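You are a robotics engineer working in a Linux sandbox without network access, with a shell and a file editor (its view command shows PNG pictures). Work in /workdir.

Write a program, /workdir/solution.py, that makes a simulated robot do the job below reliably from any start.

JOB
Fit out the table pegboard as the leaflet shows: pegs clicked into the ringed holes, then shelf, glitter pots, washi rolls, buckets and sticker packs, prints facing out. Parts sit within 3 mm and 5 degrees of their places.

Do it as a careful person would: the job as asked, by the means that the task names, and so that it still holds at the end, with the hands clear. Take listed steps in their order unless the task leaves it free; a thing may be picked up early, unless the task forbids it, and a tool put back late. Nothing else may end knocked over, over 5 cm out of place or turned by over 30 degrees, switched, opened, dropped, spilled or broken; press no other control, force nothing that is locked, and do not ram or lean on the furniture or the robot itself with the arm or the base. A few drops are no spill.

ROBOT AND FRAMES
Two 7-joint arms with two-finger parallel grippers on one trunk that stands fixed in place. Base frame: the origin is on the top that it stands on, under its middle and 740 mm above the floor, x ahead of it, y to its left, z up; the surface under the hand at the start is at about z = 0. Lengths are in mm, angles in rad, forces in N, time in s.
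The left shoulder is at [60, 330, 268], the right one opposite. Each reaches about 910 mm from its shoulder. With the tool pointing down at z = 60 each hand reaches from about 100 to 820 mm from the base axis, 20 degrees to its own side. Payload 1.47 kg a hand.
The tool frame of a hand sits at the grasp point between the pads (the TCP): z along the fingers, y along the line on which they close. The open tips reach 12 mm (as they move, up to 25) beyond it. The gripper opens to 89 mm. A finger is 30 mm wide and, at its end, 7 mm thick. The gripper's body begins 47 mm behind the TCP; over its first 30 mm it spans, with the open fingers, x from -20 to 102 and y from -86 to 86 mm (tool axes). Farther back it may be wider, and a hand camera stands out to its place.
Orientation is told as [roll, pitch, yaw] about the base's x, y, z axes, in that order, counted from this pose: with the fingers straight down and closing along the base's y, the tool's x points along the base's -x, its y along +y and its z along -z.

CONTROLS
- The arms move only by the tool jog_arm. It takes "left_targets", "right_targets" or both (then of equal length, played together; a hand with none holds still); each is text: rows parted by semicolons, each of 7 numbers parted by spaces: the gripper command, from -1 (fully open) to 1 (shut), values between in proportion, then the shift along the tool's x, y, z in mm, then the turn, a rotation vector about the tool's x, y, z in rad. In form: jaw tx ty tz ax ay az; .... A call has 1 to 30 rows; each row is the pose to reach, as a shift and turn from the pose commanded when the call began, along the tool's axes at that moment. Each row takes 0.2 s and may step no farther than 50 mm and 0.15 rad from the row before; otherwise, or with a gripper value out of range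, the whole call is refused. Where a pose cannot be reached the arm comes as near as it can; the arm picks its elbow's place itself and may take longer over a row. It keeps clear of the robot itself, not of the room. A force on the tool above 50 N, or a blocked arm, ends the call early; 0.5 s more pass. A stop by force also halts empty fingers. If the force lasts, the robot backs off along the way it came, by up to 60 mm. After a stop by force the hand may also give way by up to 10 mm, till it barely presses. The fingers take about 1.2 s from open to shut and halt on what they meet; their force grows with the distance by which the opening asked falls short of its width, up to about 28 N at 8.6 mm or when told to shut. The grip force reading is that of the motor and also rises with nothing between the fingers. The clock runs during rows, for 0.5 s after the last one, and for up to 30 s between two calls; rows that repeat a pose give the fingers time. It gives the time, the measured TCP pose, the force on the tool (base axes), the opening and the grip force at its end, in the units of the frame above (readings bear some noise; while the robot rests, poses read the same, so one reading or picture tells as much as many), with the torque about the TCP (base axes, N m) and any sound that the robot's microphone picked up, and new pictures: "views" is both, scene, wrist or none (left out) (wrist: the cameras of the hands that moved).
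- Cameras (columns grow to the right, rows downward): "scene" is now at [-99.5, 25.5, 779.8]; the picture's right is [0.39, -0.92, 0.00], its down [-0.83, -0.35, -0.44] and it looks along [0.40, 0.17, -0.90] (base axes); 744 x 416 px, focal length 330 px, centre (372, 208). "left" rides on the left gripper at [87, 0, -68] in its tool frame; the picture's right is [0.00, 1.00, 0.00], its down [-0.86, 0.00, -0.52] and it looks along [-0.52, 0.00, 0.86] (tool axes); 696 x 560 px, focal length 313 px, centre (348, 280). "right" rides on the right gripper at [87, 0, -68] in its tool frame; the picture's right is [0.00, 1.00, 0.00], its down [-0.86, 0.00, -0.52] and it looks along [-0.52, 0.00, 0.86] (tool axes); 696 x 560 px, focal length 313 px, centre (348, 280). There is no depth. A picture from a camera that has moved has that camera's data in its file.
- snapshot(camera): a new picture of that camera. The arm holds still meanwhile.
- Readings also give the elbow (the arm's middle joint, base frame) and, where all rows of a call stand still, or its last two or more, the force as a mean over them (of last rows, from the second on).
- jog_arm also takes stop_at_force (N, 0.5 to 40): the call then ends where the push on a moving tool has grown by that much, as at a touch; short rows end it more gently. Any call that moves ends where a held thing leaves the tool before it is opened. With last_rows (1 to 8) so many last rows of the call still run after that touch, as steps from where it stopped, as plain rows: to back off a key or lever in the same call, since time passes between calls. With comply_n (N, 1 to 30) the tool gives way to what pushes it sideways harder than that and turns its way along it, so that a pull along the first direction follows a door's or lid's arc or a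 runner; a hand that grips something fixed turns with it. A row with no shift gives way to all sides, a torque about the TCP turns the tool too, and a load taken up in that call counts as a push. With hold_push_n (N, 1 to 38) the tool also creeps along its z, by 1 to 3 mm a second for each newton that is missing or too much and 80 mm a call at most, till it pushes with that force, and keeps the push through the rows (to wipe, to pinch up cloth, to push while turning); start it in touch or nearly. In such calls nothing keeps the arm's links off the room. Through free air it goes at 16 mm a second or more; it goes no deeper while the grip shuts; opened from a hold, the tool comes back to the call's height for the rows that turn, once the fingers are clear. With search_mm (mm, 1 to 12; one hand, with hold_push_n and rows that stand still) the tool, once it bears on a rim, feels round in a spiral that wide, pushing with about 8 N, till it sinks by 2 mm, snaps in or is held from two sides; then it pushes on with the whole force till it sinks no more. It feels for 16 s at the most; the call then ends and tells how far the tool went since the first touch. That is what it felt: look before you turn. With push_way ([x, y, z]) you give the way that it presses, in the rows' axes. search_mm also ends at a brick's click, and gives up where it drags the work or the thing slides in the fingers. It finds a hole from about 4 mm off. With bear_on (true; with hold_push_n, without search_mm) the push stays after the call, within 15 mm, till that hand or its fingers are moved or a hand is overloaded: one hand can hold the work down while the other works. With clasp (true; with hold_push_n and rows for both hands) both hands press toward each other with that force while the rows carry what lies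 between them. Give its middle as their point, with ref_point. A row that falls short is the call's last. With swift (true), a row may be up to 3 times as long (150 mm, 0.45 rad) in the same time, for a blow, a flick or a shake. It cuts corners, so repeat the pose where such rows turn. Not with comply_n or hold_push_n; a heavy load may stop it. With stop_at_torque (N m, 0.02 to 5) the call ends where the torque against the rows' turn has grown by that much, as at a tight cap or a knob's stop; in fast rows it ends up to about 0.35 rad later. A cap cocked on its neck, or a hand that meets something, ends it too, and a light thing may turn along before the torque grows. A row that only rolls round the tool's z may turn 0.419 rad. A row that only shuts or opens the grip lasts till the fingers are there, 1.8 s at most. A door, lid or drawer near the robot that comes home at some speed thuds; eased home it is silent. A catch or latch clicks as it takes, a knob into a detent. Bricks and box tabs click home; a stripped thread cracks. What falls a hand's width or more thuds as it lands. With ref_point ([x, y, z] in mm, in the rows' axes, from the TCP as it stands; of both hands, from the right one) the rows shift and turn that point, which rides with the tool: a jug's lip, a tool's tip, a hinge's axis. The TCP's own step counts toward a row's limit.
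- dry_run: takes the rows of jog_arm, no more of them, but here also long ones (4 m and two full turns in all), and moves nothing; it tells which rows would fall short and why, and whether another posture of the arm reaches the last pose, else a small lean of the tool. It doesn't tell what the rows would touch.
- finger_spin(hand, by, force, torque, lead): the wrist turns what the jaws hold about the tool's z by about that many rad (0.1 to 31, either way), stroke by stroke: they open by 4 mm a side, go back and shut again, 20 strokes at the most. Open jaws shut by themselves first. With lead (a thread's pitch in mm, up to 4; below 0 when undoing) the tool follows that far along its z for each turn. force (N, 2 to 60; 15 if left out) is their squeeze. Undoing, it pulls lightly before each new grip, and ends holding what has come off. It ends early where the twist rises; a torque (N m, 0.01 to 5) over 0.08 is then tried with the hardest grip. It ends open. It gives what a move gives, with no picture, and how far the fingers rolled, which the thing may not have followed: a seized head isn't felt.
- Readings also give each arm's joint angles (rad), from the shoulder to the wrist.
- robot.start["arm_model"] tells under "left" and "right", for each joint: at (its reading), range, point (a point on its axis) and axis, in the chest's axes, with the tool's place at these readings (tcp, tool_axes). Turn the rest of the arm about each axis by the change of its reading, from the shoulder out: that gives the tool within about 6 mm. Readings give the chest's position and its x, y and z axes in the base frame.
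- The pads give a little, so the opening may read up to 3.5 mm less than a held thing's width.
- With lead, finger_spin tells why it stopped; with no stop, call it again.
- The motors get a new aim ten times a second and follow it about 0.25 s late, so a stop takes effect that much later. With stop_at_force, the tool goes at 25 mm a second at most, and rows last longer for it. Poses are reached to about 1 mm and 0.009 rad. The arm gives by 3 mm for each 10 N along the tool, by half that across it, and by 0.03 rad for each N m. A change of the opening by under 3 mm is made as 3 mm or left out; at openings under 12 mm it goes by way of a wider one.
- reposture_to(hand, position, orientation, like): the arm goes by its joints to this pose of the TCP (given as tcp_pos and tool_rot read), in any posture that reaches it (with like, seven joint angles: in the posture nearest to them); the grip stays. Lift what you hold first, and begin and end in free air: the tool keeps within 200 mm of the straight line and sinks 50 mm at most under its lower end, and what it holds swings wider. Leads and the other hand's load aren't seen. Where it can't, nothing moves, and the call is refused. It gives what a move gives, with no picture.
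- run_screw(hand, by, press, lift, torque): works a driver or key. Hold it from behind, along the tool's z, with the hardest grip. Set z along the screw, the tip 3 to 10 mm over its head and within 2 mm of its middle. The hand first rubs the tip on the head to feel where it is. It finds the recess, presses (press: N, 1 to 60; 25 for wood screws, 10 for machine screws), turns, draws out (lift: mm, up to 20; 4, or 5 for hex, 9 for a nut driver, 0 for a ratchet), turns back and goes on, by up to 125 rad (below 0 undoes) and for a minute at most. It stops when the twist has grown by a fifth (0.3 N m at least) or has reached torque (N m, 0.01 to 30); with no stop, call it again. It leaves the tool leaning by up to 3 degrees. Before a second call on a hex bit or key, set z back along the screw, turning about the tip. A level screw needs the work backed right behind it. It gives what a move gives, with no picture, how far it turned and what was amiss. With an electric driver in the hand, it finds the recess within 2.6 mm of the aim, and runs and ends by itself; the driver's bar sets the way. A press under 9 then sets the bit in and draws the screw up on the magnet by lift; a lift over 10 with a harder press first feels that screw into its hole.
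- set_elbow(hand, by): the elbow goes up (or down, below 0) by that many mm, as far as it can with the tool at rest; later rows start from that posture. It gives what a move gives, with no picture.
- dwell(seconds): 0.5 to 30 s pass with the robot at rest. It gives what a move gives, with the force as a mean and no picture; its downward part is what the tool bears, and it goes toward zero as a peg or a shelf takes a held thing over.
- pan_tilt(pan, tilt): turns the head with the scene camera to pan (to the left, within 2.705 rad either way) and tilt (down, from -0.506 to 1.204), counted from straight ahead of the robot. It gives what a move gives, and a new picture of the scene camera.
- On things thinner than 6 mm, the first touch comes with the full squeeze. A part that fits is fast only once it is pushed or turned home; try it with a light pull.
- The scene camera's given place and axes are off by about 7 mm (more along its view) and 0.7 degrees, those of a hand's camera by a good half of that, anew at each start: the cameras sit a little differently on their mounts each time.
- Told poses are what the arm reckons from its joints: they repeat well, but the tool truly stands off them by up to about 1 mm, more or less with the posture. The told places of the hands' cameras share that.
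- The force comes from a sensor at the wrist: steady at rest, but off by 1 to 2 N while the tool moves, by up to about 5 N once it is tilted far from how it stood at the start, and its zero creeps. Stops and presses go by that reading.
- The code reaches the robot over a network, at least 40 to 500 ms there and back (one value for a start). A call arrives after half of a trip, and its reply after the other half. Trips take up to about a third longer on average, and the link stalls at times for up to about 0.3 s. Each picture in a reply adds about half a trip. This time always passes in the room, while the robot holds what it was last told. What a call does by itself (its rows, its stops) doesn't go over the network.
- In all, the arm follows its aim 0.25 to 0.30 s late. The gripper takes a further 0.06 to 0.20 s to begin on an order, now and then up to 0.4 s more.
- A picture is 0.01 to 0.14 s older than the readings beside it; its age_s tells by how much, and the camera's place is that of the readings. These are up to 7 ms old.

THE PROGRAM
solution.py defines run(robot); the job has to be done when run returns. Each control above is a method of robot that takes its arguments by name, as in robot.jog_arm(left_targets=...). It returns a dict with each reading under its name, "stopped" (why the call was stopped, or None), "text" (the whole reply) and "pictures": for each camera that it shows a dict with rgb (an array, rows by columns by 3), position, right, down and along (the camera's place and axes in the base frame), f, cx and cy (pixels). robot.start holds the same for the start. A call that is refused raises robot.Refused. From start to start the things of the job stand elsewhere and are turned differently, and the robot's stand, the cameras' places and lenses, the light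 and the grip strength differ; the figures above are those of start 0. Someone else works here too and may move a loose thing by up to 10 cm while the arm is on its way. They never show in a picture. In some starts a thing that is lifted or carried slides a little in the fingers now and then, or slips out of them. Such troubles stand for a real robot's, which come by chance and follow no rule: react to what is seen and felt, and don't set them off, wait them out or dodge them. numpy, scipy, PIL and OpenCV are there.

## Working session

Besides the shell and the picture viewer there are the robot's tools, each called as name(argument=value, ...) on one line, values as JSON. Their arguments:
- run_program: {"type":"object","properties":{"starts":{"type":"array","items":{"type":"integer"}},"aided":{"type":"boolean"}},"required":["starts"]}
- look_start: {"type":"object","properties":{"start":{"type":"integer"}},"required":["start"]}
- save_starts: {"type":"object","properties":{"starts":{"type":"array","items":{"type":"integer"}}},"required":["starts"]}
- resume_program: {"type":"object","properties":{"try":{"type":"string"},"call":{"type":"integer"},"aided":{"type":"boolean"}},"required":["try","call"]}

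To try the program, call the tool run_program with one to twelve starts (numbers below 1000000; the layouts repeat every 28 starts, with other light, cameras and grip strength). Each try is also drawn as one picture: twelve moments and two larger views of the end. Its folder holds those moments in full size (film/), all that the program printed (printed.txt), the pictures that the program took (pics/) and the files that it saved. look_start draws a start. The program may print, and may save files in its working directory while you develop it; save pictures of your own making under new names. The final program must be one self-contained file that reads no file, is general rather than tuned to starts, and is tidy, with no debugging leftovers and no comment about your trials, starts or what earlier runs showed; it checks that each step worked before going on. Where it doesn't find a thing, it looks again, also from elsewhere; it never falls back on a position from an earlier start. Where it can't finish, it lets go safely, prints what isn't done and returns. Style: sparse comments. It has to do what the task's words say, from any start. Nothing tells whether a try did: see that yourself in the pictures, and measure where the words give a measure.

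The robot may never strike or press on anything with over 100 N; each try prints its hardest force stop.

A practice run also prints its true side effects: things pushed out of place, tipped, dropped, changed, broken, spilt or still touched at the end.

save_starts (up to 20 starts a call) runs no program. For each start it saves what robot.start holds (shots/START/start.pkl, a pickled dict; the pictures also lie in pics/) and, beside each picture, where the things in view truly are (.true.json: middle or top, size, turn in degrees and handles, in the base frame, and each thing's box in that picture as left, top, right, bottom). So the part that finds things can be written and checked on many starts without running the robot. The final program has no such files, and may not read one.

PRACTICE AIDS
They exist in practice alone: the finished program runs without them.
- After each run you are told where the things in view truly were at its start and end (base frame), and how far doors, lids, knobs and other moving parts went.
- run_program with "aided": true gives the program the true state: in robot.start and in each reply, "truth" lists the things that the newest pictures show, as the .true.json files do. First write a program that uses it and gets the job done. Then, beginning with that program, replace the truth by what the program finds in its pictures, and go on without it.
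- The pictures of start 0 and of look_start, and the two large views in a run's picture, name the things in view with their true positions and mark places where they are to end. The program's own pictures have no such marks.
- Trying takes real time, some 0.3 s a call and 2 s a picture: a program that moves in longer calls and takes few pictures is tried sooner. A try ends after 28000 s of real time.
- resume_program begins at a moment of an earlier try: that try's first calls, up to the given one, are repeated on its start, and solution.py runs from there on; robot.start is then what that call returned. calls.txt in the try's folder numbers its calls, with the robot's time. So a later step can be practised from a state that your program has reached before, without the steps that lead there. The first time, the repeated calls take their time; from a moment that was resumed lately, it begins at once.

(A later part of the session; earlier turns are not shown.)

```bash
cd /workdir && cat parts/60_eyes.py parts/75_hunt.py
```

```text
# ---------------------------------------------------------------- looking

SIGHT_TILT = turn(-X * 12 * DEG)
BOARD_SPREAD = np.array([8, 8, 4, 0.002, 0.002, 0.05])


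def towards(azimuth, elevation):
    return heading(azimuth * DEG) * np.cos(elevation * DEG) + Z * np.sin(elevation * DEG)


class Eyes:
    """Takes pictures, and knows the board and how the hands' cameras truly sit."""

    def __init__(self, rig):
        self.rig = rig
        self.mount = dict.fromkeys(("scene", *HANDS), np.eye(4))
        self.white = dict.fromkeys(("scene", *HANDS))
        self.told = {}
        for hand in HANDS:
            picture = rig.now["pictures"][hand]
            self.told[hand] = inv(rig.tool(hand)) @ frame(picture["position"], picture["along"], np.array(picture["right"], float))
        self.board, self.sightings = None, []

    def view(self, camera, picture=None):
        if picture is None:
            self.rig.come_to_rest()
            picture = self.rig.call("snapshot", camera=camera)["pictures"][camera]
        body = np.vstack([self.rig.body(hand, balls=hand_balls(self.rig.opening(hand))) for hand in HANDS])
        return View(picture, camera, self.mount[camera], self.white[camera], body)

    def aim(self, hand, target, eyes, costs=0.0, rolls=range(0, 360, 45), opening=None):
        """The easiest move that shows the target to the hand's camera from one of the given places."""
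        paths, prices = [], []
        for eye, cost in zip(eyes, np.zeros(len(eyes)) + costs):
            upright = frame(eye, target - eye, np.cross(target - eye, Z + 0.01 * X))
            for roll in rolls:
                paths.append([upright @ turn(Z * roll * DEG) @ SIGHT_TILT @ inv(self.told[hand])])
                prices.append(cost)
        return self.rig.choose(hand, paths, hand_balls(opening or self.rig.opening(hand)), 25, costs=np.array(prices))

    def look(self, move, opening=0):
        if move is None:
            raise Trouble("no place to look from")
        self.rig.travel(move.hand, move.first, move.path[0])
        if self.rig.opening(move.hand) < opening - 10:
            self.rig.jog(move.hand, opening=opening)
        return self.view(move.hand)

    def look_from(self, target, elevations, distance=340.0, azimuths=range(0, 360, 30), hands=None, unlike=()):
        """A picture of a spot by the hand that is nearer to it: unhindered, from a side unlike some views', best from the first elevation."""
        rig, options = self.rig, list(itertools.product(azimuths, elevations))
        ways = np.array([towards(*option) for option in options])
        spots = target + np.vstack([10 * Z, 10 * Z + 25 * ring_of(4)])
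        hidden = cast(spots[:, None], ways, rig.room(("floors", "unknown")) + TRUNK + list(COLUMN.values()))
        costs = abs(elevations[0] - np.array(options)[:, 1]) / 20 + 6 * ((hidden > 0) & (hidden < distance)).mean(0)
        for view in unlike:
            costs += 25 * np.maximum(ways @ unit(view.pose[:3, 3] - target) - 0.75, 0)
        for hand in hands or sorted(HANDS, key=lambda h: norm(SHOULDER[h] - target) - 120 * rig.parked(OTHER[h])):
            try:
                rig.make_way(hand)
                return self.look(self.aim(hand, target, target + ways * distance, costs, opening=FULL_OPEN), FULL_OPEN)
            except Trouble:
                continue
        return None

    def look_beside(self, hand):
        """A second picture from a short way to the side, for depth."""
        rig, tool = self.rig, self.rig.tool(hand)
        sides = sorted((1, -1), key=lambda s: s * tool[0, 1])
        for side, (aside, up) in itertools.product(sides, ((80, 0), (80, 35), (55, 0), (55, 50))):
            T = shift(up * Z) @ tool @ shift(side * aside * Y)
            if rig.hand_room(line([tool, T])[2:], rig.tool_balls(hand)).min() > 10 and rig.can_follow(hand, [T]):
                rig.jog(hand, [T])
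                view = self.view(hand)
                rig.jog(hand, [tool])
                return view
        return None

    def look_across(self, hand, points, hiders):
        """A picture, by the other hand, of points that lie at this hand's fingers."""
        rig, target = self.rig, points.mean(0)
        ways = np.array([towards(a, e) for a in range(116, 245, 16) for e in (12, 26, 40, 54, 68)])
        rays = columns((points[:, None] + ways[:, None, None] * np.r_[8:60:7, 60:230:20][:, None]).reshape(-1, 3), 0)
        rays = rays.reshape(len(ways), len(points), -1, 4)
        body = rig.body(hand, balls=hand_balls(rig.opening(hand)))
        hidden = np.array([np.minimum(ball_gap(some, body) - 3, clearance(some, hiders)) < 0 for some in rays]).mean(1)
        costs = 5 * hidden + 5 * np.maximum(0.65 - abs(ways @ rig.tool(hand)[:3, 1]), 0)
        nearness = ways @ unit(SHOULDER[OTHER[hand]] - target)
        for chosen in (costs < costs.min() + 3, (hidden < 0.6) & (nearness > np.median(nearness)), hidden < 0.6):
            options = list(itertools.product(np.flatnonzero(chosen), (230, 320, 430)))
            try:
                if options:
                    return self.look(self.aim(OTHER[hand], target, [target + ways[n] * d for n, d in options], [costs[n] + d / 120 for n, d in options]))
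            except Trouble:
                continue
        return None

    def put_board(self, pose):
        self.board = pose
        self.rig.over_table = apply(pose, OVER_TABLE)
        self.rig.solids["board"], self.rig.solids["feet"] = BOARD.at(pose)[:1], BOARD.at(pose)[1:]
        self.rig.solids["surroundings"] = [(pose @ T, half, False) for T, half, _ in (BACK_WALL, LEAFLET, CLOTHES)]

    def find_board(self):
        seeds = spread_over(np.arange(440, 700, 8), np.arange(-400, 600, 8), [LOWEST_ROW], np.array([-8, 0, 8]) * DEG)
        picture = self.rig.now["pictures"]["scene"]
        for pan in (0.0, 0.4, -0.4, None):
            likely, pose = locate(BOARD_AFAR, "yellow", seeds, [self.view("scene", picture)], BOARD_SPREAD)[0]
            if likely > 0.4:
                pose[2, 3] = LOWEST_ROW
                return self.put_board(pose)
            if pan is None:
                raise Trouble("the pegboard was not found")
            picture = self.rig.call("pan_tilt", pan=pan, tilt=1.0)["pictures"]["scene"]

    def sight(self, view, guess=None, hiders=()):
        """Where a hand's view shows the board. Each good sighting betters the board's pose and the cameras' mounts."""
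        guess = self.board if guess is None else guess
        holes = apply(guess, HOLES)
        seen = view.sees(holes) & (unit(holes - view.pose[:3, 3]) @ guess[:3, 0] > 0.25) & ~view.covered(holes, hiders)
        if seen.sum() < 5:
            return None
        pose = fit(BOARD, guess, [view], (3, 3, 3, 0.01, 0.01, 0.01), guess, (3, 2, 1.2, 0.8, 0.8), hiders)
        if likeness(BOARD, None, pose[None], [view], True, hiders)[0] < 0.45:
            return None
        in_camera = inv(view.pose) @ pose
        focus = np.average(HOLES[seen], 0, norm(holes[seen] - view.pose[:3, 3], axis=1) ** -4)
        self.sightings.append((view.camera, view.told, in_camera, focus))
        self.calibrate()
        view.pose = view.told @ self.mount[view.camera]
        return view.pose @ in_camera

    def anchor(self, view, hiders):
        """Sets a view right by the board that it shows; returns what takes true poses to those that its arm tells."""
        board = self.sight(view, hiders=hiders)
        error = np.eye(4) if board is None else board @ inv(self.board)
        view.pose = inv(error) @ view.pose
        return error

    def calibrate(self):
        start = shift((*self.board[:2, 3], LOWEST_ROW))
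        sigma = np.r_[200, 200, 0.3, 0.0005, 0.0005, 0.1, np.tile([2.5, 2.5, 3.5, 0.005, 0.005, 0.005], 2)]

        def unpack(x):
            board, left, right = map(nudge, (x * sigma).reshape(3, 6))
            return start @ board, {"left": left, "right": right}

        def misses(x):
            board, mount = unpack(x)
            errors = np.array([inv(board) @ told @ mount[hand] @ in_camera for hand, told, in_camera, _ in self.sightings])
            shifts = [apply(error, focus) - focus for error, (*_, focus) in zip(errors, self.sightings)]
            return np.r_[np.ravel(shifts) / 0.6, rotvec_of(errors).ravel() / 0.002, x]

        board, mount = unpack(least_squares(misses, np.zeros(18), loss="soft_l1", f_scale=2, x_scale="jac", ftol=1e-4).x)
        self.put_board(board)
        self.mount.update(mount)

    def study_board(self, hand):
        """Looks at the board from unlike poses, and takes white from its stripes."""
        target = apply(self.board, hole(3, 1.4))
        target[1] += np.clip(SHOULDER[hand][1] - target[1], -90, 90)
        shades, views = [], []
        for azimuth, elevation, rolls in ((215, 25, (-70, -90)), (180, 40, (0, 180)), (145, 25, (70, 90)), (180, 25, (0, 45, -45)), (180, 55, (0, 180))):
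            options = list(itertools.product((0, 15, -15, 30, -30, 50, -50), (0, 15, 30), (260, 330, 420)))
            eyes = [target + towards(azimuth + a, elevation + e) * d for a, e, d in options]
            costs = [abs(a) / 15 + e / 20 + (d - 260) / 100 for a, e, d in options]
            try:
                view = self.look(self.aim(hand, target, eyes, costs, rolls))
            except Trouble:
                continue
            seeds = self.board @ spread_over(np.arange(-28, 29, 4), np.arange(-168, 169, 4), (-5, 0, 5), [0])
            pose = self.sight(view, locate(BOARD, None, seeds, [view], (4, 4, 4, 0.01, 0.01, 0.02))[0][1])
            if pose is not None:
                views.append(view.sketch())
                spots = apply(pose, BOARD.patches["white"][:, :3])
                shades.append(sample(view.rgb, view.pixels(apply(inv(view.pose), spots[view.sees(spots)]))))
            if len(shades) == 3:
                break
        if not shades:
            raise Trouble(f"the {hand} camera does not see the pegboard")
        self.white[hand] = np.median(np.vstack(shades), 0)
        return views


# ---------------------------------------------------------------- hunting for a lost part

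class Lead(namedtuple("Lead", "merit pose")):
    def __gt__(self, other):
        return self.merit > other.merit


NO_LEAD = Lead(0.0, None)
MAP_X, MAP_Y = np.arange(-622.0, 160, 4), np.arange(-640.0, 556, 4)
WILD = (3, 2.5, 2, 1.5, 1.1, 0.7)
AROUND = np.arange(-170.0, 171, 2)


class Hunt:
    """Maps where the table shows edges of the part's colour that no known thing accounts for, and tries the part there in all poses."""

    def __init__(self, stock, part, views=()):
        self.stock, self.part, self.views, self.dismissed = stock, part, [], []
        self.random = stock.rig.random
        self.points = apply(stock.eyes.board, np.array(list(itertools.product(MAP_X, MAP_Y, [-LOWEST_ROW]))))
        self.points[:, 2] = stock.floor(self.points) + 8
        self.last_seen = apply(stock.eyes.board, -300 * X) if part.last_seen is None else part.last_seen
        self.odds = 1 / (1 + (norm((self.points - self.last_seen)[:, :2], axis=1) / 300) ** 2)
        self.marks, self.weights, self.shown, self.fresh = np.zeros((4, len(self.points)))
        for view in views:
            self.add(view)

    def blurred(self, values, width):
        return cv2.GaussianBlur(values.reshape(len(MAP_X), -1), (0, 0), width / 4).ravel()

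    def add(self, view):
        rig, eye = self.stock.rig, view.pose[:3, 3]
        distance = norm(self.points - eye, axis=1)
        seen = np.flatnonzero(view.sees(self.points) & (distance < 600))
        free = cast(eye, unit(self.points[seen] - eye), rig.room(["floors"]) + TRUNK + list(COLUMN.values()), 4) - distance[seen]
        self.shown[seen] += (300 / distance[seen]) ** 4 * (free > -25)
        seen = seen[free > 12]
        energy = sum((slope ** 2).sum(2) for slope in view.slopes) / view.level ** 2
        edges = (energy / (energy + 0.06 ** 2)) ** 2 * cv2.dilate(view.tint(self.part.colour), np.ones((5, 5)))
        marks = sample(cv2.GaussianBlur(edges, (0, 0), 1.6), view.pixels(apply(inv(view.pose), self.points[seen])))
        self.marks[seen] += marks * (300 / distance[seen]) ** 2
        self.weights[seen] += (300 / distance[seen]) ** 2
        self.fresh[seen] = 1
        self.views = self.views[-3:] + [view]

    def settler(self, spot):
        """What lets poses near a spot down onto whatever is there."""
        stock, kind, top = self.stock, self.part.kind, spot[2] + 70
        above = [part.name for part in stock.parts if part.hung and part.kind not in (SHELF, POT)]
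        origins = np.dstack([*np.meshgrid(spot[0] + AROUND, spot[1] + AROUND, indexing="ij"), np.full((len(AROUND),) * 2, top)])
        balls = kind.load[::len(kind.load) // 60 + 1]
        radii = np.minimum(balls[:, 3] / 1.2, kind.solids[0][1].min())
        heights = top - cast(origins, -Z, stock.rig.room(("board", "surroundings", *above)))
        heights = cv2.dilate(heights, cv2.getStructuringElement(cv2.MORPH_ELLIPSE, (int(radii.min() / 3) * 2 + 1,) * 2))

        def settle(poses):
            centres = apply(poses, balls[:, :3])
            i, j = (np.searchsorted(AROUND[:-1] + 1, centres[..., axis] - spot[axis]) for axis in (0, 1))
            poses[:, 2, 3] += (heights[i, j] + radii - centres[..., 2]).max(1)
            return poses

        return settle

    def seeds(self, spot, views, count=16000):
        """The likeliest ways in which the part may lie near a spot: let down much as it would rest, or leaning anyhow."""
        kind, colour, random = self.part.kind, self.part.colour, self.random
        settle, views, size = self.settler(spot), [view.softened() for view in views], norm(kind.load[:, :3], axis=1).max()

        def ground(poses):
            low = apply(poses, kind.edges[::5, :3])[..., 2].min(1) - spot[2]
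            poses[:, 2, 3] += np.clip(low, -10, 18) - low
            return poses

        for slants, lower, rounds in (((0, 0, 0.15, 0.4), settle, (1.6, 1.1, 0.7)), ((3,), ground, WILD)):
            poses = np.array(kind.falls)[random.integers(len(kind.falls), size=count)]
            tilts = random.normal(0, 1, (count, 3)) * (1, 1, 0) * random.choice(slants, (count, 1))
            poses[:, :3, :3] = Rotation.from_rotvec(tilts).as_matrix() @ about(2, random.uniform(0, 2 * np.pi, count)) @ poses[:, :3, :3]
            poses[:, :3, 3] = spot + random.normal(0, 10 + 0.35 * size, (count, 3))
            poses = poses[np.argsort(-likeness(kind, colour, lower(poses), views, False))[:count // 4]]
            for scale in rounds:
                poses = lower(jitter(poses[np.argsort(-likeness(kind, colour, poses, views))[:int(100 + 80 * scale)]], FALLEN * scale, 7, random))
            yield poses

    def staleness(self, pose):
        """Rims and ledges look much like a peg, but they were there from the start."""
        views = [view for view in self.stock.first_views if view.sees(pose[None, :3, 3])[0] and norm((view.pose - pose)[:3, 3]) < 560]
        return max(np.sqrt(outline_score(PEG, pose[None], views, self.stock.hiders(self.part))[0]) - 0.27, 0) if views else 0.05

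    def search(self, spot, views):
        """The best lead near a spot. Known things of the part's colour count for little, save the block, on which a peg may lie."""
        stock, part, hiders = self.stock, self.part, self.stock.hiders(self.part)
        alike = [solid for thing in (*stock.trays, *stock.parts) if thing.colour == part.colour
                 for solid in stock.rig.solids.get(thing.name, ())[:4 if part.kind is PEG and thing is stock.peg_tray else None]]
        views = sorted((view for view in views if view.sees(spot[None])[0]), key=lambda v: norm(v.pose[:3, 3] - spot) + 300 * v.covered(spot, hiders))
        if not views:
            return NO_LEAD
        views, standing = views[:3], stock.seeds(part, spot, 50)
        standing = standing[norm(standing[:, :2, 3] - spot[:2], axis=1) < 110]
        wary = [view.wary(part.colour, alike) for view in views]
        matches = [match for seeds in self.seeds(spot, wary) for match in stock.matches(part, seeds, wary, 2)]
        if matches:
            matches += stock.matches(part, jitter(max(matches, key=lambda match: match[0])[2][None], FALLEN * (3, 3, 3, 1, 1, 1), 1500, self.random), wary, 1)
        if part.kind is PEG:
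            matches = [(likely - self.staleness(pose), seen, pose) for likely, seen, pose in matches]
        matches += stock.matches(part, standing, [view.wary(part.colour) for view in views], 1)
        return max((Lead(likely * min(seen / 0.8, 1) ** 0.3 - 0.03 * sum(norm(pose[:3, 3] - p) < 15 for p in part.doubted), pose)
                    for likely, seen, pose in matches), default=NO_LEAD)

    def leads(self, count=3):
        """Tries the most marked spots of those that were shown since the last time."""
        strength = self.blurred(self.marks / (self.weights + 0.25), 14) * np.sqrt(self.odds) * (self.blurred(self.fresh, 10) > 0.2)
        self.fresh[:], spots = 0, []
        while len(spots) < count:
            for spot in self.dismissed + spots:
                strength[norm(self.points - spot, axis=1) < 55] = 0
            if strength.max() < 0.02:
                break
            spots.append(self.points[strength.argmax()])
        return [self.search(spot, self.views) for spot in spots]

    def look(self, target, elevations, distance, unlike=()):
        view = self.stock.eyes.look_from(target, elevations, distance, unlike=unlike)
        if view:
            self.add(view)
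        return [view] if view else []

    def verify(self, spot):
        """Looks closely from two sides; notes the part if it is there."""
        stock, part = self.stock, self.part
        views = self.look(spot, (70, 85, 55, 40, 25), 230)
        views += self.look(spot, (50, 65, 35, 22), 230, views)
        stock.review(views, True)
        lead = self.search(spot, views)
        if lead.merit > part.kind.sure - 0.04:
            likely = likeness(part.kind, part.colour, lead.pose[None], views, True, stock.hiders(part))[0]
            stock.note(part, stock.levelled(part, likely, lead.pose, views))
        self.dismissed.append(spot)
        return part.pose is not None

    def run(self):
        stock, part, leads, closer_looks = self.stock, self.part, [], 0
        if part.kind is POT and stock.shelf.hung and norm(self.last_seen - stock.shelf.pose[:3, 3]) < 130:
            middle = apply(stock.shelf.pose, 25 * Z)
            self.look(middle, (50, 35), 260, self.look(middle, (50, 35), 260))
            leads += [self.search(apply(stock.shelf.pose, (x, 0, 25)), self.views) for x in (-60, 0, 60)]
        below = self.points[(norm(self.points - self.last_seen, axis=1) + 1e3 * (self.points[:, 0] > stock.eyes.board[0, 3] - 80)).argmin()]
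        views = self.look(below, (80, 88, 68, 55), 330)
        views += self.look(below, (50, 40, 62), 330, views)
        stock.review(views)
        leads.append(self.search(below, views))
        if part.kind is PEG and stock.peg_tray.pose is not None:
            leads.append(self.search(apply(stock.peg_tray.pose @ BLOCK, 30 * Z), views))
        for look in range(9):
            leads += self.leads()
            while closer_looks < 3 + look // 2:
                lead = max((lead for lead in leads if lead.merit and all(norm(lead.pose[:3, 3] - spot) > 25 for spot in self.dismissed)), default=NO_LEAD)
                if lead.merit < part.kind.sure - 0.025 * look:
                    break
                closer_looks += 1
                if self.verify(lead.pose[:3, 3]):
                    return
            target = self.points[self.blurred(self.odds * np.exp(-3 * self.shown), 70).argmax()]
            self.look(target, (65, 80, 50, 35, 20), 330)
            self.shown += norm(self.points - target, axis=1) < 110
```

```bash
cd /workdir && cat parts/70_stock.py
```

```text
# ---------------------------------------------------------------- what lies where

class Thing:
    """Something on the table. A part has a place: its pose on the board, or on the shelf for a pot."""

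    def __init__(self, name, kind, colour=None, place=None, needs=()):
        self.name, self.kind, self.colour, self.place, self.needs = name, kind, colour, place, needs
        self.pose = self.last_seen = self.socket = None
        self.fallen = self.hung = self.done = False
        self.misses = self.mends = self.searches = self.slides = self.troubles = 0
        self.doubted = []
        self.trouble = "what it rests on is not in place"


def leaflet():
    """The parts, step by step."""
    def on(column, row, out, up, pose):
        return shift(hole(column, row) + (-out, 0, up)) @ pose

    across = turn(-Z * np.pi / 2)
    pegs = {ring: Thing(f"peg {n + 1}", PEG, "wood", on(*ring, PEG_OUT - 42.5, 0, OUT_OF_BOARD)) for n, ring in enumerate(RINGED)}
    shelf = Thing("shelf", SHELF, "wood", on(1, 2, 32, 9.5, across), [pegs[0, 2], pegs[2, 2]])
    pots = [Thing(f"{colour} pot", POT, colour, shift((x, 0, 24.5)), [shelf]) for colour, x in (("gold", -60), ("pink", 0), ("blue", 60))]
    rolls = [Thing(f"{colour} roll", ROLL, colour, on(n, 0, 32.5, -8.8, OUT_OF_BOARD), [pegs[n, 0]])
             for n, colour in enumerate(("black", "pink", "teal"))]
    buckets = [Thing(f"{colour} bucket", BUCKET, colour, on(n, 1, 44.3, -39, across), [pegs[n, 1]]) for colour, n in (("teal", 4), ("red", 6))]
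    packs = [Thing(f"{name} pack", PACK, colour, on(n, 3, 29.7, -35.5, across), [pegs[n, 3]])
             for name, colour, n in (("star", "black", 4), ("dot", "white", 6))]
    return [*pegs.values(), shelf, *pots, *rolls, *buckets, *packs]


PEG_OUT, BLOCK_SURE, IN_SIGHT = 66.6, 0.5, 0.45
RESTING = np.array([4, 4, 0.3, 0.006, 0.006, 0.1])
LEANING = np.array([4, 4, 2.5, 0.04, 0.04, 0.1])
FALLEN = np.array([4, 4, 3, 0.08, 0.08, 0.1])


class Stock:
    """Finds the things on the table and keeps the model of the room up to date."""

    def __init__(self, rig, eyes):
        self.rig, self.eyes = rig, eyes
        self.trays = self.peg_tray, self.rack_tray = Thing("peg tray", PEG_TRAY, "wood"), Thing("rack tray", RACK_TRAY, "wood")
        self.parts, self.first_views = leaflet(), []
        self.shelf = self.of(SHELF)[0]
        for peg, socket in zip(self.of(PEG), SOCKETS):
            peg.socket = socket

    def of(self, kind):
        return [part for part in self.parts if part.kind is kind]

    def in_block(self):
        return [part for part in self.parts if part.socket is not None]

    def hemmed_in(self, part):
        """Whether a part has fallen among the pegs that stand in the block."""
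        return part.fallen and part.pose is not None and any(peg.pose is not None and gap(peg.pose, part.pose)[0] < 70 for peg in self.in_block())

    def goal(self, part):
        return (self.shelf.pose if part.kind is POT else self.eyes.board) @ part.place

    def note(self, thing, pose):
        """Records where a thing is; None for one that is in the hand or lost."""
        thing.pose = pose
        thing.last_seen = thing.last_seen if pose is None else pose[:3, 3]
        self.rig.solids[thing.name] = [] if pose is None else thing.kind.at(pose)
        self.rig.solids["floors"] = [TABLE] + [box(t.pose, (*TRAY_INSIDE * 2, TRAY_FLOOR * 2)) for t in self.trays if t.pose is not None]
        if thing is self.peg_tray:
            for peg in self.in_block():
                self.note(peg, None if pose is None else pose @ peg.socket)

    def doubt(self, part):
        """What was taken for a fallen part may be something else, and a socket may be empty."""
        if part.fallen or part.socket is not None and part.troubles > 2:
            part.doubted.append(part.pose[:3, 3])
            part.socket = None
            self.note(part, None)

    def floor(self, points):
        height = np.zeros(len(points))
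        for tray in self.trays:
            if tray.pose is not None:
                height[(abs(apply(inv(tray.pose), points)[:, :2]) < TRAY_INSIDE).all(1)] = TRAY_FLOOR
        if self.peg_tray.pose is not None:
            height[(abs(apply(inv(self.peg_tray.pose @ BLOCK), points)[:, :2]) < 60).all(1)] = BLOCK_TOP
        return height

    def hiders(self, *things):
        """What may stand between a camera and the things; only one that has fallen gets behind a tray's parts or the board."""
        low = () if any(thing.fallen for thing in things) else ("board", "feet", *(tray.name for tray in self.trays))
        return self.rig.room(("floors", "surroundings", "unknown", *low, *(thing.name for thing in things)))

    def spots(self, spacing, around=None, radius=None):
        """A grid over the top in front of the board, off the robot and the fixed things."""
        points = np.array(list(itertools.product(np.arange(-630, 0, spacing), np.arange(-640, 570, spacing), [-LOWEST_ROW])))
        points = apply(self.eyes.board, points)
        keep = points[:, 0] > -60
        if around is not None:
            keep &= norm(points[:, :2] - around[:2], axis=1) < radius
        fixed = TRUNK[:1] + list(COLUMN.values()) + self.rig.solids["surroundings"]
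        return points[keep & (clearance(columns(points + 20 * Z, 0)[:, None], fixed) > 0)]

    def seeds(self, thing, around=None, radius=None):
        """The poses in which a thing may stand."""
        kind, special = thing.kind, []
        if kind is PACK and self.rack_tray.pose is not None:
            leans = [turn(Z * yaw) @ turn(-X * 7 * DEG) @ shift(47.5 * Z) for yaw in (0, np.pi)]
            special = [self.rack_tray.pose @ RACK @ shift((x, y, 0)) @ T for x in range(-80, 81, 4) for y in (-3, 0, 3) for T in leans]
        if kind is PEG and self.peg_tray.pose is not None:
            special = [self.peg_tray.pose @ socket for socket in SOCKETS if not any(socket is peg.socket for peg in self.in_block())]
        rests, points = np.reshape(kind.rests, (-1, 4, 4)), self.spots(kind.spacing, around, radius)
        if thing not in self.trays and len(points):
            points[:, 2] = self.floor(points)
            points = points[clearance(columns(points + 14 * Z, 0)[:, None], self.hiders(thing)) > 0]
        poses = np.tile(rests, (len(points), 1, 1))
        poses[:, :3, 3] += np.repeat(points, len(rests), 0)
        return np.vstack([poses, np.reshape(special, (-1, 4, 4))])

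    @staticmethod
    def spread(thing):
        return FALLEN if thing.fallen else LEANING if thing.kind in (SHELF, PACK) else RESTING

    def matches(self, thing, seeds, views, count):
        """(likeness, how much of it is in sight, pose) for the best fits of a thing near the seeds."""
        kind, hiders, spread = thing.kind, self.hiders(thing), self.spread(thing)
        for likely, pose in locate(kind, thing.colour, seeds, views, spread, hiders, count) if len(seeds) and views else []:
            if kind is BUCKET:
                likely, pose = relocate(kind, thing.colour, swivelled(kind, pose, views, hiders, 90), views, spread / 2, solids=hiders)
            if self.has_room(thing, pose):
                yield likely, sum(view.outline_match(kind, pose[None], hiders)[1, 0] for view in views), pose

    def find(self, thing, views, around=None, radius=None, surer=0.0):
        """Looks for a standing thing in the views; notes it and says so where it is found."""
        for likely, seen, pose in self.matches(thing, self.seeds(thing, around, radius), views, 3):
            if likely > thing.kind.sure + surer and seen > IN_SIGHT:
                self.note(thing, pose)
                return True
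        return False

    def has_room(self, thing, pose):
        solids = self.rig.room(("floors", "surroundings", "unknown", thing.name, *(tray.name for tray in self.trays)))
        return thing in self.trays or thing.kind is PACK and thing.fallen or (clearance(placed(pose, thing.kind.load * (1, 1, 1, 0.4))[:, None], solids) < 0).mean() < 0.25

    def missing(self):
        things = [*self.trays, self.shelf, *self.of(ROLL), *self.of(BUCKET), *self.of(POT), *self.of(PACK)]
        return [thing for thing in things if thing.pose is None]

    def sweep(self, things, views, looks):
        """Looks over more and more of the table till the things are found."""
        unseen = self.spots(50)
        for look in range(looks + 1):
            things = [thing for thing in things if not self.find(thing, views)]
            if not things or look == looks:
                break
            shown = sum(view.sees(unseen) / np.maximum(norm(unseen - view.pose[:3, 3], axis=1) / 400, 1) ** 4 for view in views)
            need = np.exp(-2 * shown - (norm(apply(inv(self.eyes.board), unseen)[:, :2] + (300, 0), axis=1) / 520) ** 4)
            target = unseen[(np.exp(-(norm(unseen[:, None] - unseen, axis=2) / 110) ** 2) @ need).argmax()]
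            view = self.eyes.look_from(target, (70, 55, 88))
            views += filter(None, [view])
            unseen = unseen if view else unseen[norm(unseen - target, axis=1) > 120]

    def survey(self):
        rig, eyes = self.rig, self.eyes
        eyes.find_board()
        rig.solids["unknown"] = [box(shift((400, 0, 0)), (900, 3000, 230))]
        views = []
        for hand in ("right", "left"):
            rig.make_way(hand)
            self.first_views += eyes.study_board(hand)
            for out in (190, 400):
                target = apply(eyes.board, (-out, 260 * SIDE[hand], 15 - LOWEST_ROW))
                views += filter(None, [eyes.look_from(target, (88, 75, 62), hands=[hand])])
        for view in views + self.first_views:
            view.pose = view.told @ eyes.mount[view.camera]
        self.sweep(self.missing(), views, 5)
        self.first_views += [view.sketch() for view in views]
        del rig.solids["unknown"]

    def seek(self, thing):
        """Looks for a lost thing, or for the tray of a peg that is not in its socket."""
        thing = thing if thing.socket is None else self.peg_tray
        self.note(thing, None)
        if thing.searches < 3 and thing in self.trays:
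            views = [self.eyes.look_from(thing.last_seen, elevations) for elevations in ((88, 75, 62), (55, 45, 65)) if thing.last_seen is not None]
            self.sweep([thing], list(filter(None, views)), 5)
        elif thing.searches < 3:
            thing.fallen = True
            Hunt(self, thing).run()
        if thing.pose is None:
            thing.searches += 1
            raise Impasse("it is not to be found")
        if thing.kind is PEG and self.peg_tray.pose is not None:
            thing.socket = next((s for s in SOCKETS if norm((self.peg_tray.pose @ s - thing.pose)[:3, 3]) < 6), None)
            thing.fallen = thing.socket is None

    def review(self, views, closely=False):
        """Looks afresh for the loose things that the views should show well, but do not; closely, it fits the others anew."""
        for thing in (*self.trays, *self.parts):
            if thing.pose is None or thing.hung or thing.socket is not None:
                continue
            kind, hiders, points, before = thing.kind, self.hiders(thing), apply(thing.pose, thing.kind.edges[::2, :3]), thing.pose
            shares = [(view.sees(points) & ~view.covered(points, hiders)).mean() * (norm((view.pose - before)[:3, 3]) < 380) for view in views]
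            good = [view for view, share in zip(views, shares) if share > (0.4 if closely else 0.8)]
            was = likeness(kind, thing.colour, before[None], good, True, hiders)[0] if good else 1
            if good and (closely or was < 0.4):
                likely, pose = relocate(kind, thing.colour, before, good, self.spread(thing), solids=hiders, count=400)
                if likely > max(was + 0.04, kind.sure + 0.05):
                    self.note(thing, pose)
                elif likely < 0.4 and max(shares) > 0.8 and not self.find(thing, views, before[:3, 3], 170, 0.1) and thing not in self.trays:
                    self.note(thing, None)
                    fallen, thing.fallen = thing.fallen, True
                    lead = max(Hunt(self, thing, views).leads(), default=NO_LEAD)
                    thing.fallen, pose = (True, lead.pose) if lead.merit > kind.sure + 0.12 else (fallen, before)
                    self.note(thing, pose)

    def confirm_block(self, views):
        sockets = [inv(BLOCK) @ peg.socket for peg in self.in_block()]
        whole = Shape([rectangle(120, 120, BLOCK_TOP, 14)] + [moved(T, PEG.edges[:14]) for T in sockets],
                      {"wood": np.vstack([moved(T, PEG.patches["own"][6:]) for T in sockets])},
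                      tubes=[np.c_[apply(T, PEG.tubes[3:, :3]), PEG.tubes[3:, 3:]] for T in sockets])
        likely, pose = relocate(whole, None, self.peg_tray.pose @ BLOCK, views, (2.5, 2.5, 0.4, 0.004, 0.004, 0.02),
                                solids=self.hiders(*self.in_block()))
        if likely > BLOCK_SURE:
            self.note(self.peg_tray, pose @ inv(BLOCK))
        return likely > BLOCK_SURE

    def levelled(self, part, likely, pose, views):
        """The pose of a fallen part, set flat on the floor where the views allow it."""
        kind, hiders, pose = part.kind, self.hiders(part), part.kind.squared(pose)
        rest = max((T for stand in kind.stands for T in stand @ kind.twins), key=lambda T: T[2, :3] @ pose[2, :3])
        flat = turn(np.cross(pose[:3, :3] @ rest[2, :3], Z)) @ pose
        flat[:3, 3] = *pose[:2, 3], self.floor(pose[None, :3, 3])[0] + rest[2, 3]
        if rest[2, :3] @ pose[2, :3] < np.cos(6 * DEG) or abs(flat - pose)[2, 3] > 3:
            return pose
        flat = fit(kind, flat, views, RESTING * (0.5, 0.5, 0.3, 0.2, 0.2, 0.4), reaches=(2, 1.2, 0.8, 0.8), solids=hiders)
        return flat if likeness(kind, part.colour, flat[None], views, True, hiders)[0] > likely - 0.04 else pose

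    def confirm(self, part, views):
        """Fits a loose part afresh in close views; False where it is not there."""
        if part.socket is not None:
            return self.confirm_block(views)
        likely, pose = relocate(part.kind, part.colour, part.pose, views, self.spread(part) * 0.6, solids=self.hiders(part))
        if likely > part.kind.sure - 0.1:
            self.note(part, self.levelled(part, likely, pose, views) if part.fallen else pose)
        return likely > part.kind.sure - 0.1
```

```bash
cd /workdir && cat parts/80_plan.py
```

```text
# ---------------------------------------------------------------- choosing hands and grasps

Plan = namedtuple("Plan", "cost hand grasp move")
Meeting = namedtuple("Meeting", "cost give take grasp")
APPROACH, WITHDRAW, MARGIN, BRUSH, LEEWAY = 75.0, 70.0, 0.8, -2.0, 3.0
PASSED_ON = (PEG, SHELF, PACK)
MEETING_POSES = np.array([shift((x, y, 240)) @ spin @ T for x in (300, 370) for y in both(0, 90) for spin in spins(12)
                          for T in (np.eye(4), OVER, ON_SIDE, inv(ON_SIDE), turn(X * np.pi / 2), turn(-X * np.pi / 2))])
TIPTOES = np.array([tiptoe(spin @ turn(Y * tilt * DEG) @ DOWN @ roll) for spin in spins(16) for tilt in (15, 32, 46, 58) for roll in spins(4)])


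def back(T, distance):
    return T @ shift(-distance * Z)


class Planner:
    """Finds how a part gets from where it is to its place: in one hand, by passing it on, or by setting it down."""

    def __init__(self, rig, stock):
        self.rig, self.stock = rig, stock
        self.failed = []

    def parked(self, hand):
        return self.rig.barred(hand, self.rig.joints(hand) if self.rig.parked(hand) else PARK[hand], hand_balls(FULL_OPEN))

    def costs(self, hand, paths):
        """Paths like those that failed come last."""
        costs = np.zeros(len(paths))
        for failed_hand, T in self.failed:
            alike = (norm(paths[:, :, :3, 3] - T[:3, 3], axis=2) < 15) & ((paths[:, :, :3, :3] * T[:3, :3]).sum((2, 3)) > 2.85)
            costs += 2.0 * alike.any(1) * (failed_hand == hand)
        return costs

    def pick_paths(self, part, grasp, pose=None):
        """Paths that go to a part and lift it, or draw it out from under the board and what hangs on it."""
        kind, pose = part.kind, part.kind.squared(part.pose if pose is None else pose)
        away = kind.lift * (pose[:3, 2] if pose[2, 2] > 0.95 else Z)
        overhead = self.rig.solids["board"] + [solid for other in self.stock.parts if other.hung for solid in self.rig.solids[other.name]]
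        roofed = cast(apply(pose, kind.edges[:, :3]), Z, overhead, 4).min() < kind.lift
        return np.array([[back(T, APPROACH), T, back(T, APPROACH) if roofed else shift(away) @ T] for T in pose @ kind.twins @ grasp.pose])

    def place_paths(self, part, grasp):
        board = self.stock.eyes.board[:3, :3]
        tools = self.stock.goal(part) @ part.kind.lean @ part.kind.twins @ grasp.pose
        return np.array([[shift(board @ offset) @ T for offset in part.kind.entry] + [T, back(T, WITHDRAW)] for T in tools])

    def mend_paths(self, part, grasp):
        """Paths that take hold of a part on the board and raise it, or that press on a peg's end."""
        places = self.place_paths(part, grasp)
        if part.kind is PEG:
            return places[:, :2]
        tools = part.pose @ part.kind.lean @ part.kind.twins @ grasp.pose
        raised = shift(part.kind.entry[-1][2] * Z)
        return np.array([[back(T, APPROACH), T, raised @ T, *place[-3:]] for T, place in zip(tools, places)])

    def move(self, hand, part, grasp, paths, near=None, margin=MARGIN):
        return self.rig.choose(hand, paths, hand_balls(grasp.gape), margin, [part.name], near, self.costs(hand, paths), self.parked(OTHER[hand]))

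    def ranked(self, part, paths_of, ways, margin=MARGIN):
        """Of some (cost, hand, grasp), those whose paths may do, the likeliest first."""
        rated = []
        for cost, hand, grasp in ways:
            paths = paths_of(part, grasp)
            guess = self.rig.rate(hand, paths, hand_balls(grasp.gape), margin, [part.name], costs=self.costs(hand, paths))[1].min()
            rated.append((cost + guess, hand, grasp))
        return sorted((way for way in rated if np.isfinite(way[0])), key=lambda way: way[0])

    def plans(self, part, paths_of, ways, count, margin=MARGIN):
        """So many of them that do, each with its move."""
        plans = (Plan(cost, hand, grasp, self.move(hand, part, grasp, paths_of(part, grasp), None, margin))
                 for cost, hand, grasp in self.ranked(part, paths_of, ways, margin))
        return itertools.islice((plan for plan in plans if plan.move), count)

    @staticmethod
    def ways(grasps):
        return [(grasp.cost, hand, grasp) for hand in HANDS for grasp in grasps]

    def placers(self, part):
        return self.ranked(part, self.place_paths, self.ways(part.kind.grasps))

    def placing(self, hand, part, grasp, near=None):
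        return self.move(hand, part, grasp, self.place_paths(part, grasp), near) if grasp.cost < MAKESHIFT else None

    def mending(self, part):
        plans = self.plans(part, self.mend_paths, self.ways(PRESSES if part.kind is PEG else part.kind.grasps), 4)
        return min(plans, key=lambda plan: plan.move.cost + plan.grasp.cost, default=None)

    def direct(self, part, pose, placers):
        best = None
        for guess, hand, grasp, pick in self.plans(part, partial(self.pick_paths, pose=pose), placers, 12):
            if best and guess > best.cost - 0.3:
                break
            place = self.placing(hand, part, grasp, pick.last)
            if place and (best is None or pick.cost + place.cost + grasp.cost < best.cost):
                best = Plan(pick.cost + place.cost + grasp.cost, hand, grasp, pick)
        return best

    def meeting(self, hand, part, grasp, placers):
        """Where and how the other hand can take the part over."""
        rig, taker, pairs = self.rig, OTHER[hand], []

        def swept(T, grasp):
            return [placed(back(T, d), hand_balls(grasp.gape if d else grasp.width)) for d in (0, 0.1, 28, 60)]

        held = swept(grasp.pose, grasp)
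        for cost, _, wanted in (way for way in placers if way[1] == taker):
            for T in part.kind.twins @ wanted.pose:
                taking = swept(T, wanted)
                room = min(ball_gap(np.vstack(held), taking[0]), ball_gap(held[0], np.vstack(taking)))
                if room > 4:
                    pairs.append((cost + max(14 - room, 0) / 5, wanted._replace(pose=T)))
        holding = np.vstack([hand_balls(grasp.gape), placed(inv(grasp.pose), part.kind.load)])
        for cost, wanted in sorted(pairs, key=lambda pair: pair[0])[:6]:
            tools = {hand: MEETING_POSES @ grasp.pose, taker: MEETING_POSES @ wanted.pose}
            awkward = sum(norm(T[:, :3, 3] - 247 * T[:, :3, 2] - SHOULDER[h], axis=1) / 200 + 2 * np.maximum(T[:, 2, 2] + 0.2, 0) for h, T in tools.items())
            easy = np.argsort(awkward + 0.8 * (MEETING_POSES[:, 2, 2] < 0.9))[:60]
            gives = np.array([[T, back(T, WITHDRAW)] for T in tools[hand][easy]])
            takes = np.array([[back(T, APPROACH), T] for T in tools[taker][easy]])
            guess = (rig.rate(hand, gives, holding, 25, [part.name], costs=self.costs(hand, gives))[1]
                     + rig.rate(taker, takes, hand_balls(wanted.gape), 25, [part.name], costs=self.costs(taker, takes))[1])
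            for n in np.argsort(guess)[:min(4, np.isfinite(guess).sum())]:
                give = rig.choose(hand, gives[n:n + 1], holding, 25, [part.name], other=self.parked(taker))
                take = give and rig.choose(taker, takes[n:n + 1], hand_balls(wanted.gape), 25, [part.name],
                                           other=rig.barred(hand, give.first, NO_LOAD))
                if take and self.placing(taker, part, wanted, take.last):
                    return Meeting(cost + give.cost + take.cost, give, take, wanted)
        return None

    def onward(self, part, pose, placers):
        """A pick from which the part goes to its place without being set down."""
        plan = self.direct(part, pose, placers)
        if plan or part.kind not in PASSED_ON:
            return plan
        takers = {hand for _, hand, _ in placers}
        givers = [way for way in self.ways(part.kind.grasps + part.kind.pinches * (part.kind is PACK)) if OTHER[way[1]] in takers]
        plans = self.plans(part, partial(self.pick_paths, pose=pose), givers, 8)
        return next((plan for plan in plans if self.meeting(plan.hand, part, plan.grasp, placers)), None)

    def staging(self, hand, part, grasp, placers=None):
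        """A move that sets the part down on a free spot; with placers, on one from which it can go on."""
        stock, kind = self.stock, part.kind
        rests = [shift(LEEWAY * Z) @ rest for rest in kind.stands]
        rests = [rest for rest in rests if clearance(placed(rest @ kind.twins @ grasp.pose, hand_balls(grasp.gape)), [TABLE]).max() > 0.4]
        if not rests:
            return None
        spots = stock.spots(30)
        spots = spots[(spots[:, 0] > 150) & (spots[:, 0] < stock.eyes.board[0, 3] - 130)]
        spots[:, 2] = stock.floor(spots)
        poses = np.array([shift(spot) @ rest for spot in spots for rest in rests])
        room = clearance(placed(poses, kind.load), self.rig.room(("floors", part.name)))
        far = np.max([norm(poses[:, :2, 3] - SHOULDER[h][:2], axis=1) for h in HANDS], 0)
        order = np.argsort(far / 100 + np.maximum(55 - room, 0) / 12 + 1.5 * (poses[:, 2, 2] < 0.9) + 1e3 * (room < 14))[:(room >= 14).sum()]
        dead_ends = 0
        for _ in range(40):
            if not len(order) or dead_ends > 6:
                break
            pose = poses[order[0]]
            put = self.move(hand, part, grasp, self.pick_paths(part, grasp, pose)[:, ::-1])
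            if put and (placers is None or self.onward(part, shift(-LEEWAY * Z) @ pose, placers)):
                return put
            alike = (norm(poses[order, :3, 3] - pose[:3, 3], axis=1) < 70) & ((poses[order, :3, :3] * pose[:3, :3]).sum((1, 2)) > 2.6)
            order, dead_ends = order[~alike], dead_ends + bool(put)
        return None

    def relay(self, hand, part, grasp, placers):
        """A meeting or a move to a free spot, for a part that this hand can't place."""
        ways = [partial(self.staging, hand, part, grasp, placers), partial(self.meeting, hand, part, grasp, placers)]
        return next(filter(None, (way() for way in (ways[::-1] if part.kind in PASSED_ON else ways))), None)

    def fetching(self, part):
        """How to pick the part up; at a pinch the fingers may brush its neighbours."""
        placers = self.placers(part)
        plan = self.onward(part, part.pose, placers)
        if plan or not placers:
            return plan
        makeshifts = []
        for margin in (MARGIN, BRUSH):
            for plan in self.plans(part, self.pick_paths, self.ways(part.kind.grasps + part.kind.pinches), 4, margin):
                if self.relay(plan.hand, part, plan.grasp, placers):
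                    return plan
                makeshifts.append(plan)
        return next((plan for plan in makeshifts if self.staging(plan.hand, part, plan.grasp)), None)

    def sliding(self, part):
        """For a part that no pinch gets at: a move that lays the shut fingers on its top, a little behind, and draws it into the open."""
        balls, solids = placed(part.pose, part.kind.load * (1, 1, 1, 1 / 1.2)), self.rig.room(("floors", part.name))
        slides = np.array([0 * Z, *(way * distance for way in ring_of(16) for distance in (25, 50, 85))])
        swept = np.array([[placed(shift(slide * s + 2 * Z), balls) for s in np.linspace(0, 1, 7)] for slide in slides])
        room = clearance(swept, solids)
        above = clearance(columns(part.pose[:3, 3] + slides + 75 * Z, 0)[:, None], solids + list(COLUMN.values()))
        gain = np.where(room.min(1) > min(room[0, 0], 0) - 1, np.minimum(above, 70) + np.minimum(room[:, -1], 15) - norm(slides, axis=1) / 10, -np.inf)
        tops = balls[balls[:, 2] + balls[:, 3] > (balls[:, 2] + balls[:, 3]).max() - 4]
        tops = tops[[(tops[:, :3] @ way).argmax() for way in ring_of(6)]]
        for slide in slides[np.argsort(-gain)[:min((gain > gain[0] + 5).sum(), 8)]]:
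            spots = np.unique(tops[:, :3] + tops[:, 3:] * (0.8 * Z - 0.6 * unit(slide)), axis=0)
            paths = np.array([[back(T, APPROACH), T, shift(slide) @ T, back(shift(slide) @ T, 40)] for spot in spots for T in shift(spot) @ TIPTOES])
            moves = [self.rig.choose(hand, paths, hand_balls(0), MARGIN, [part.name], None, self.costs(hand, paths), self.parked(OTHER[hand])) for hand in HANDS]
            if any(moves):
                return min(filter(None, moves), key=lambda move: move.cost)
        return None
```

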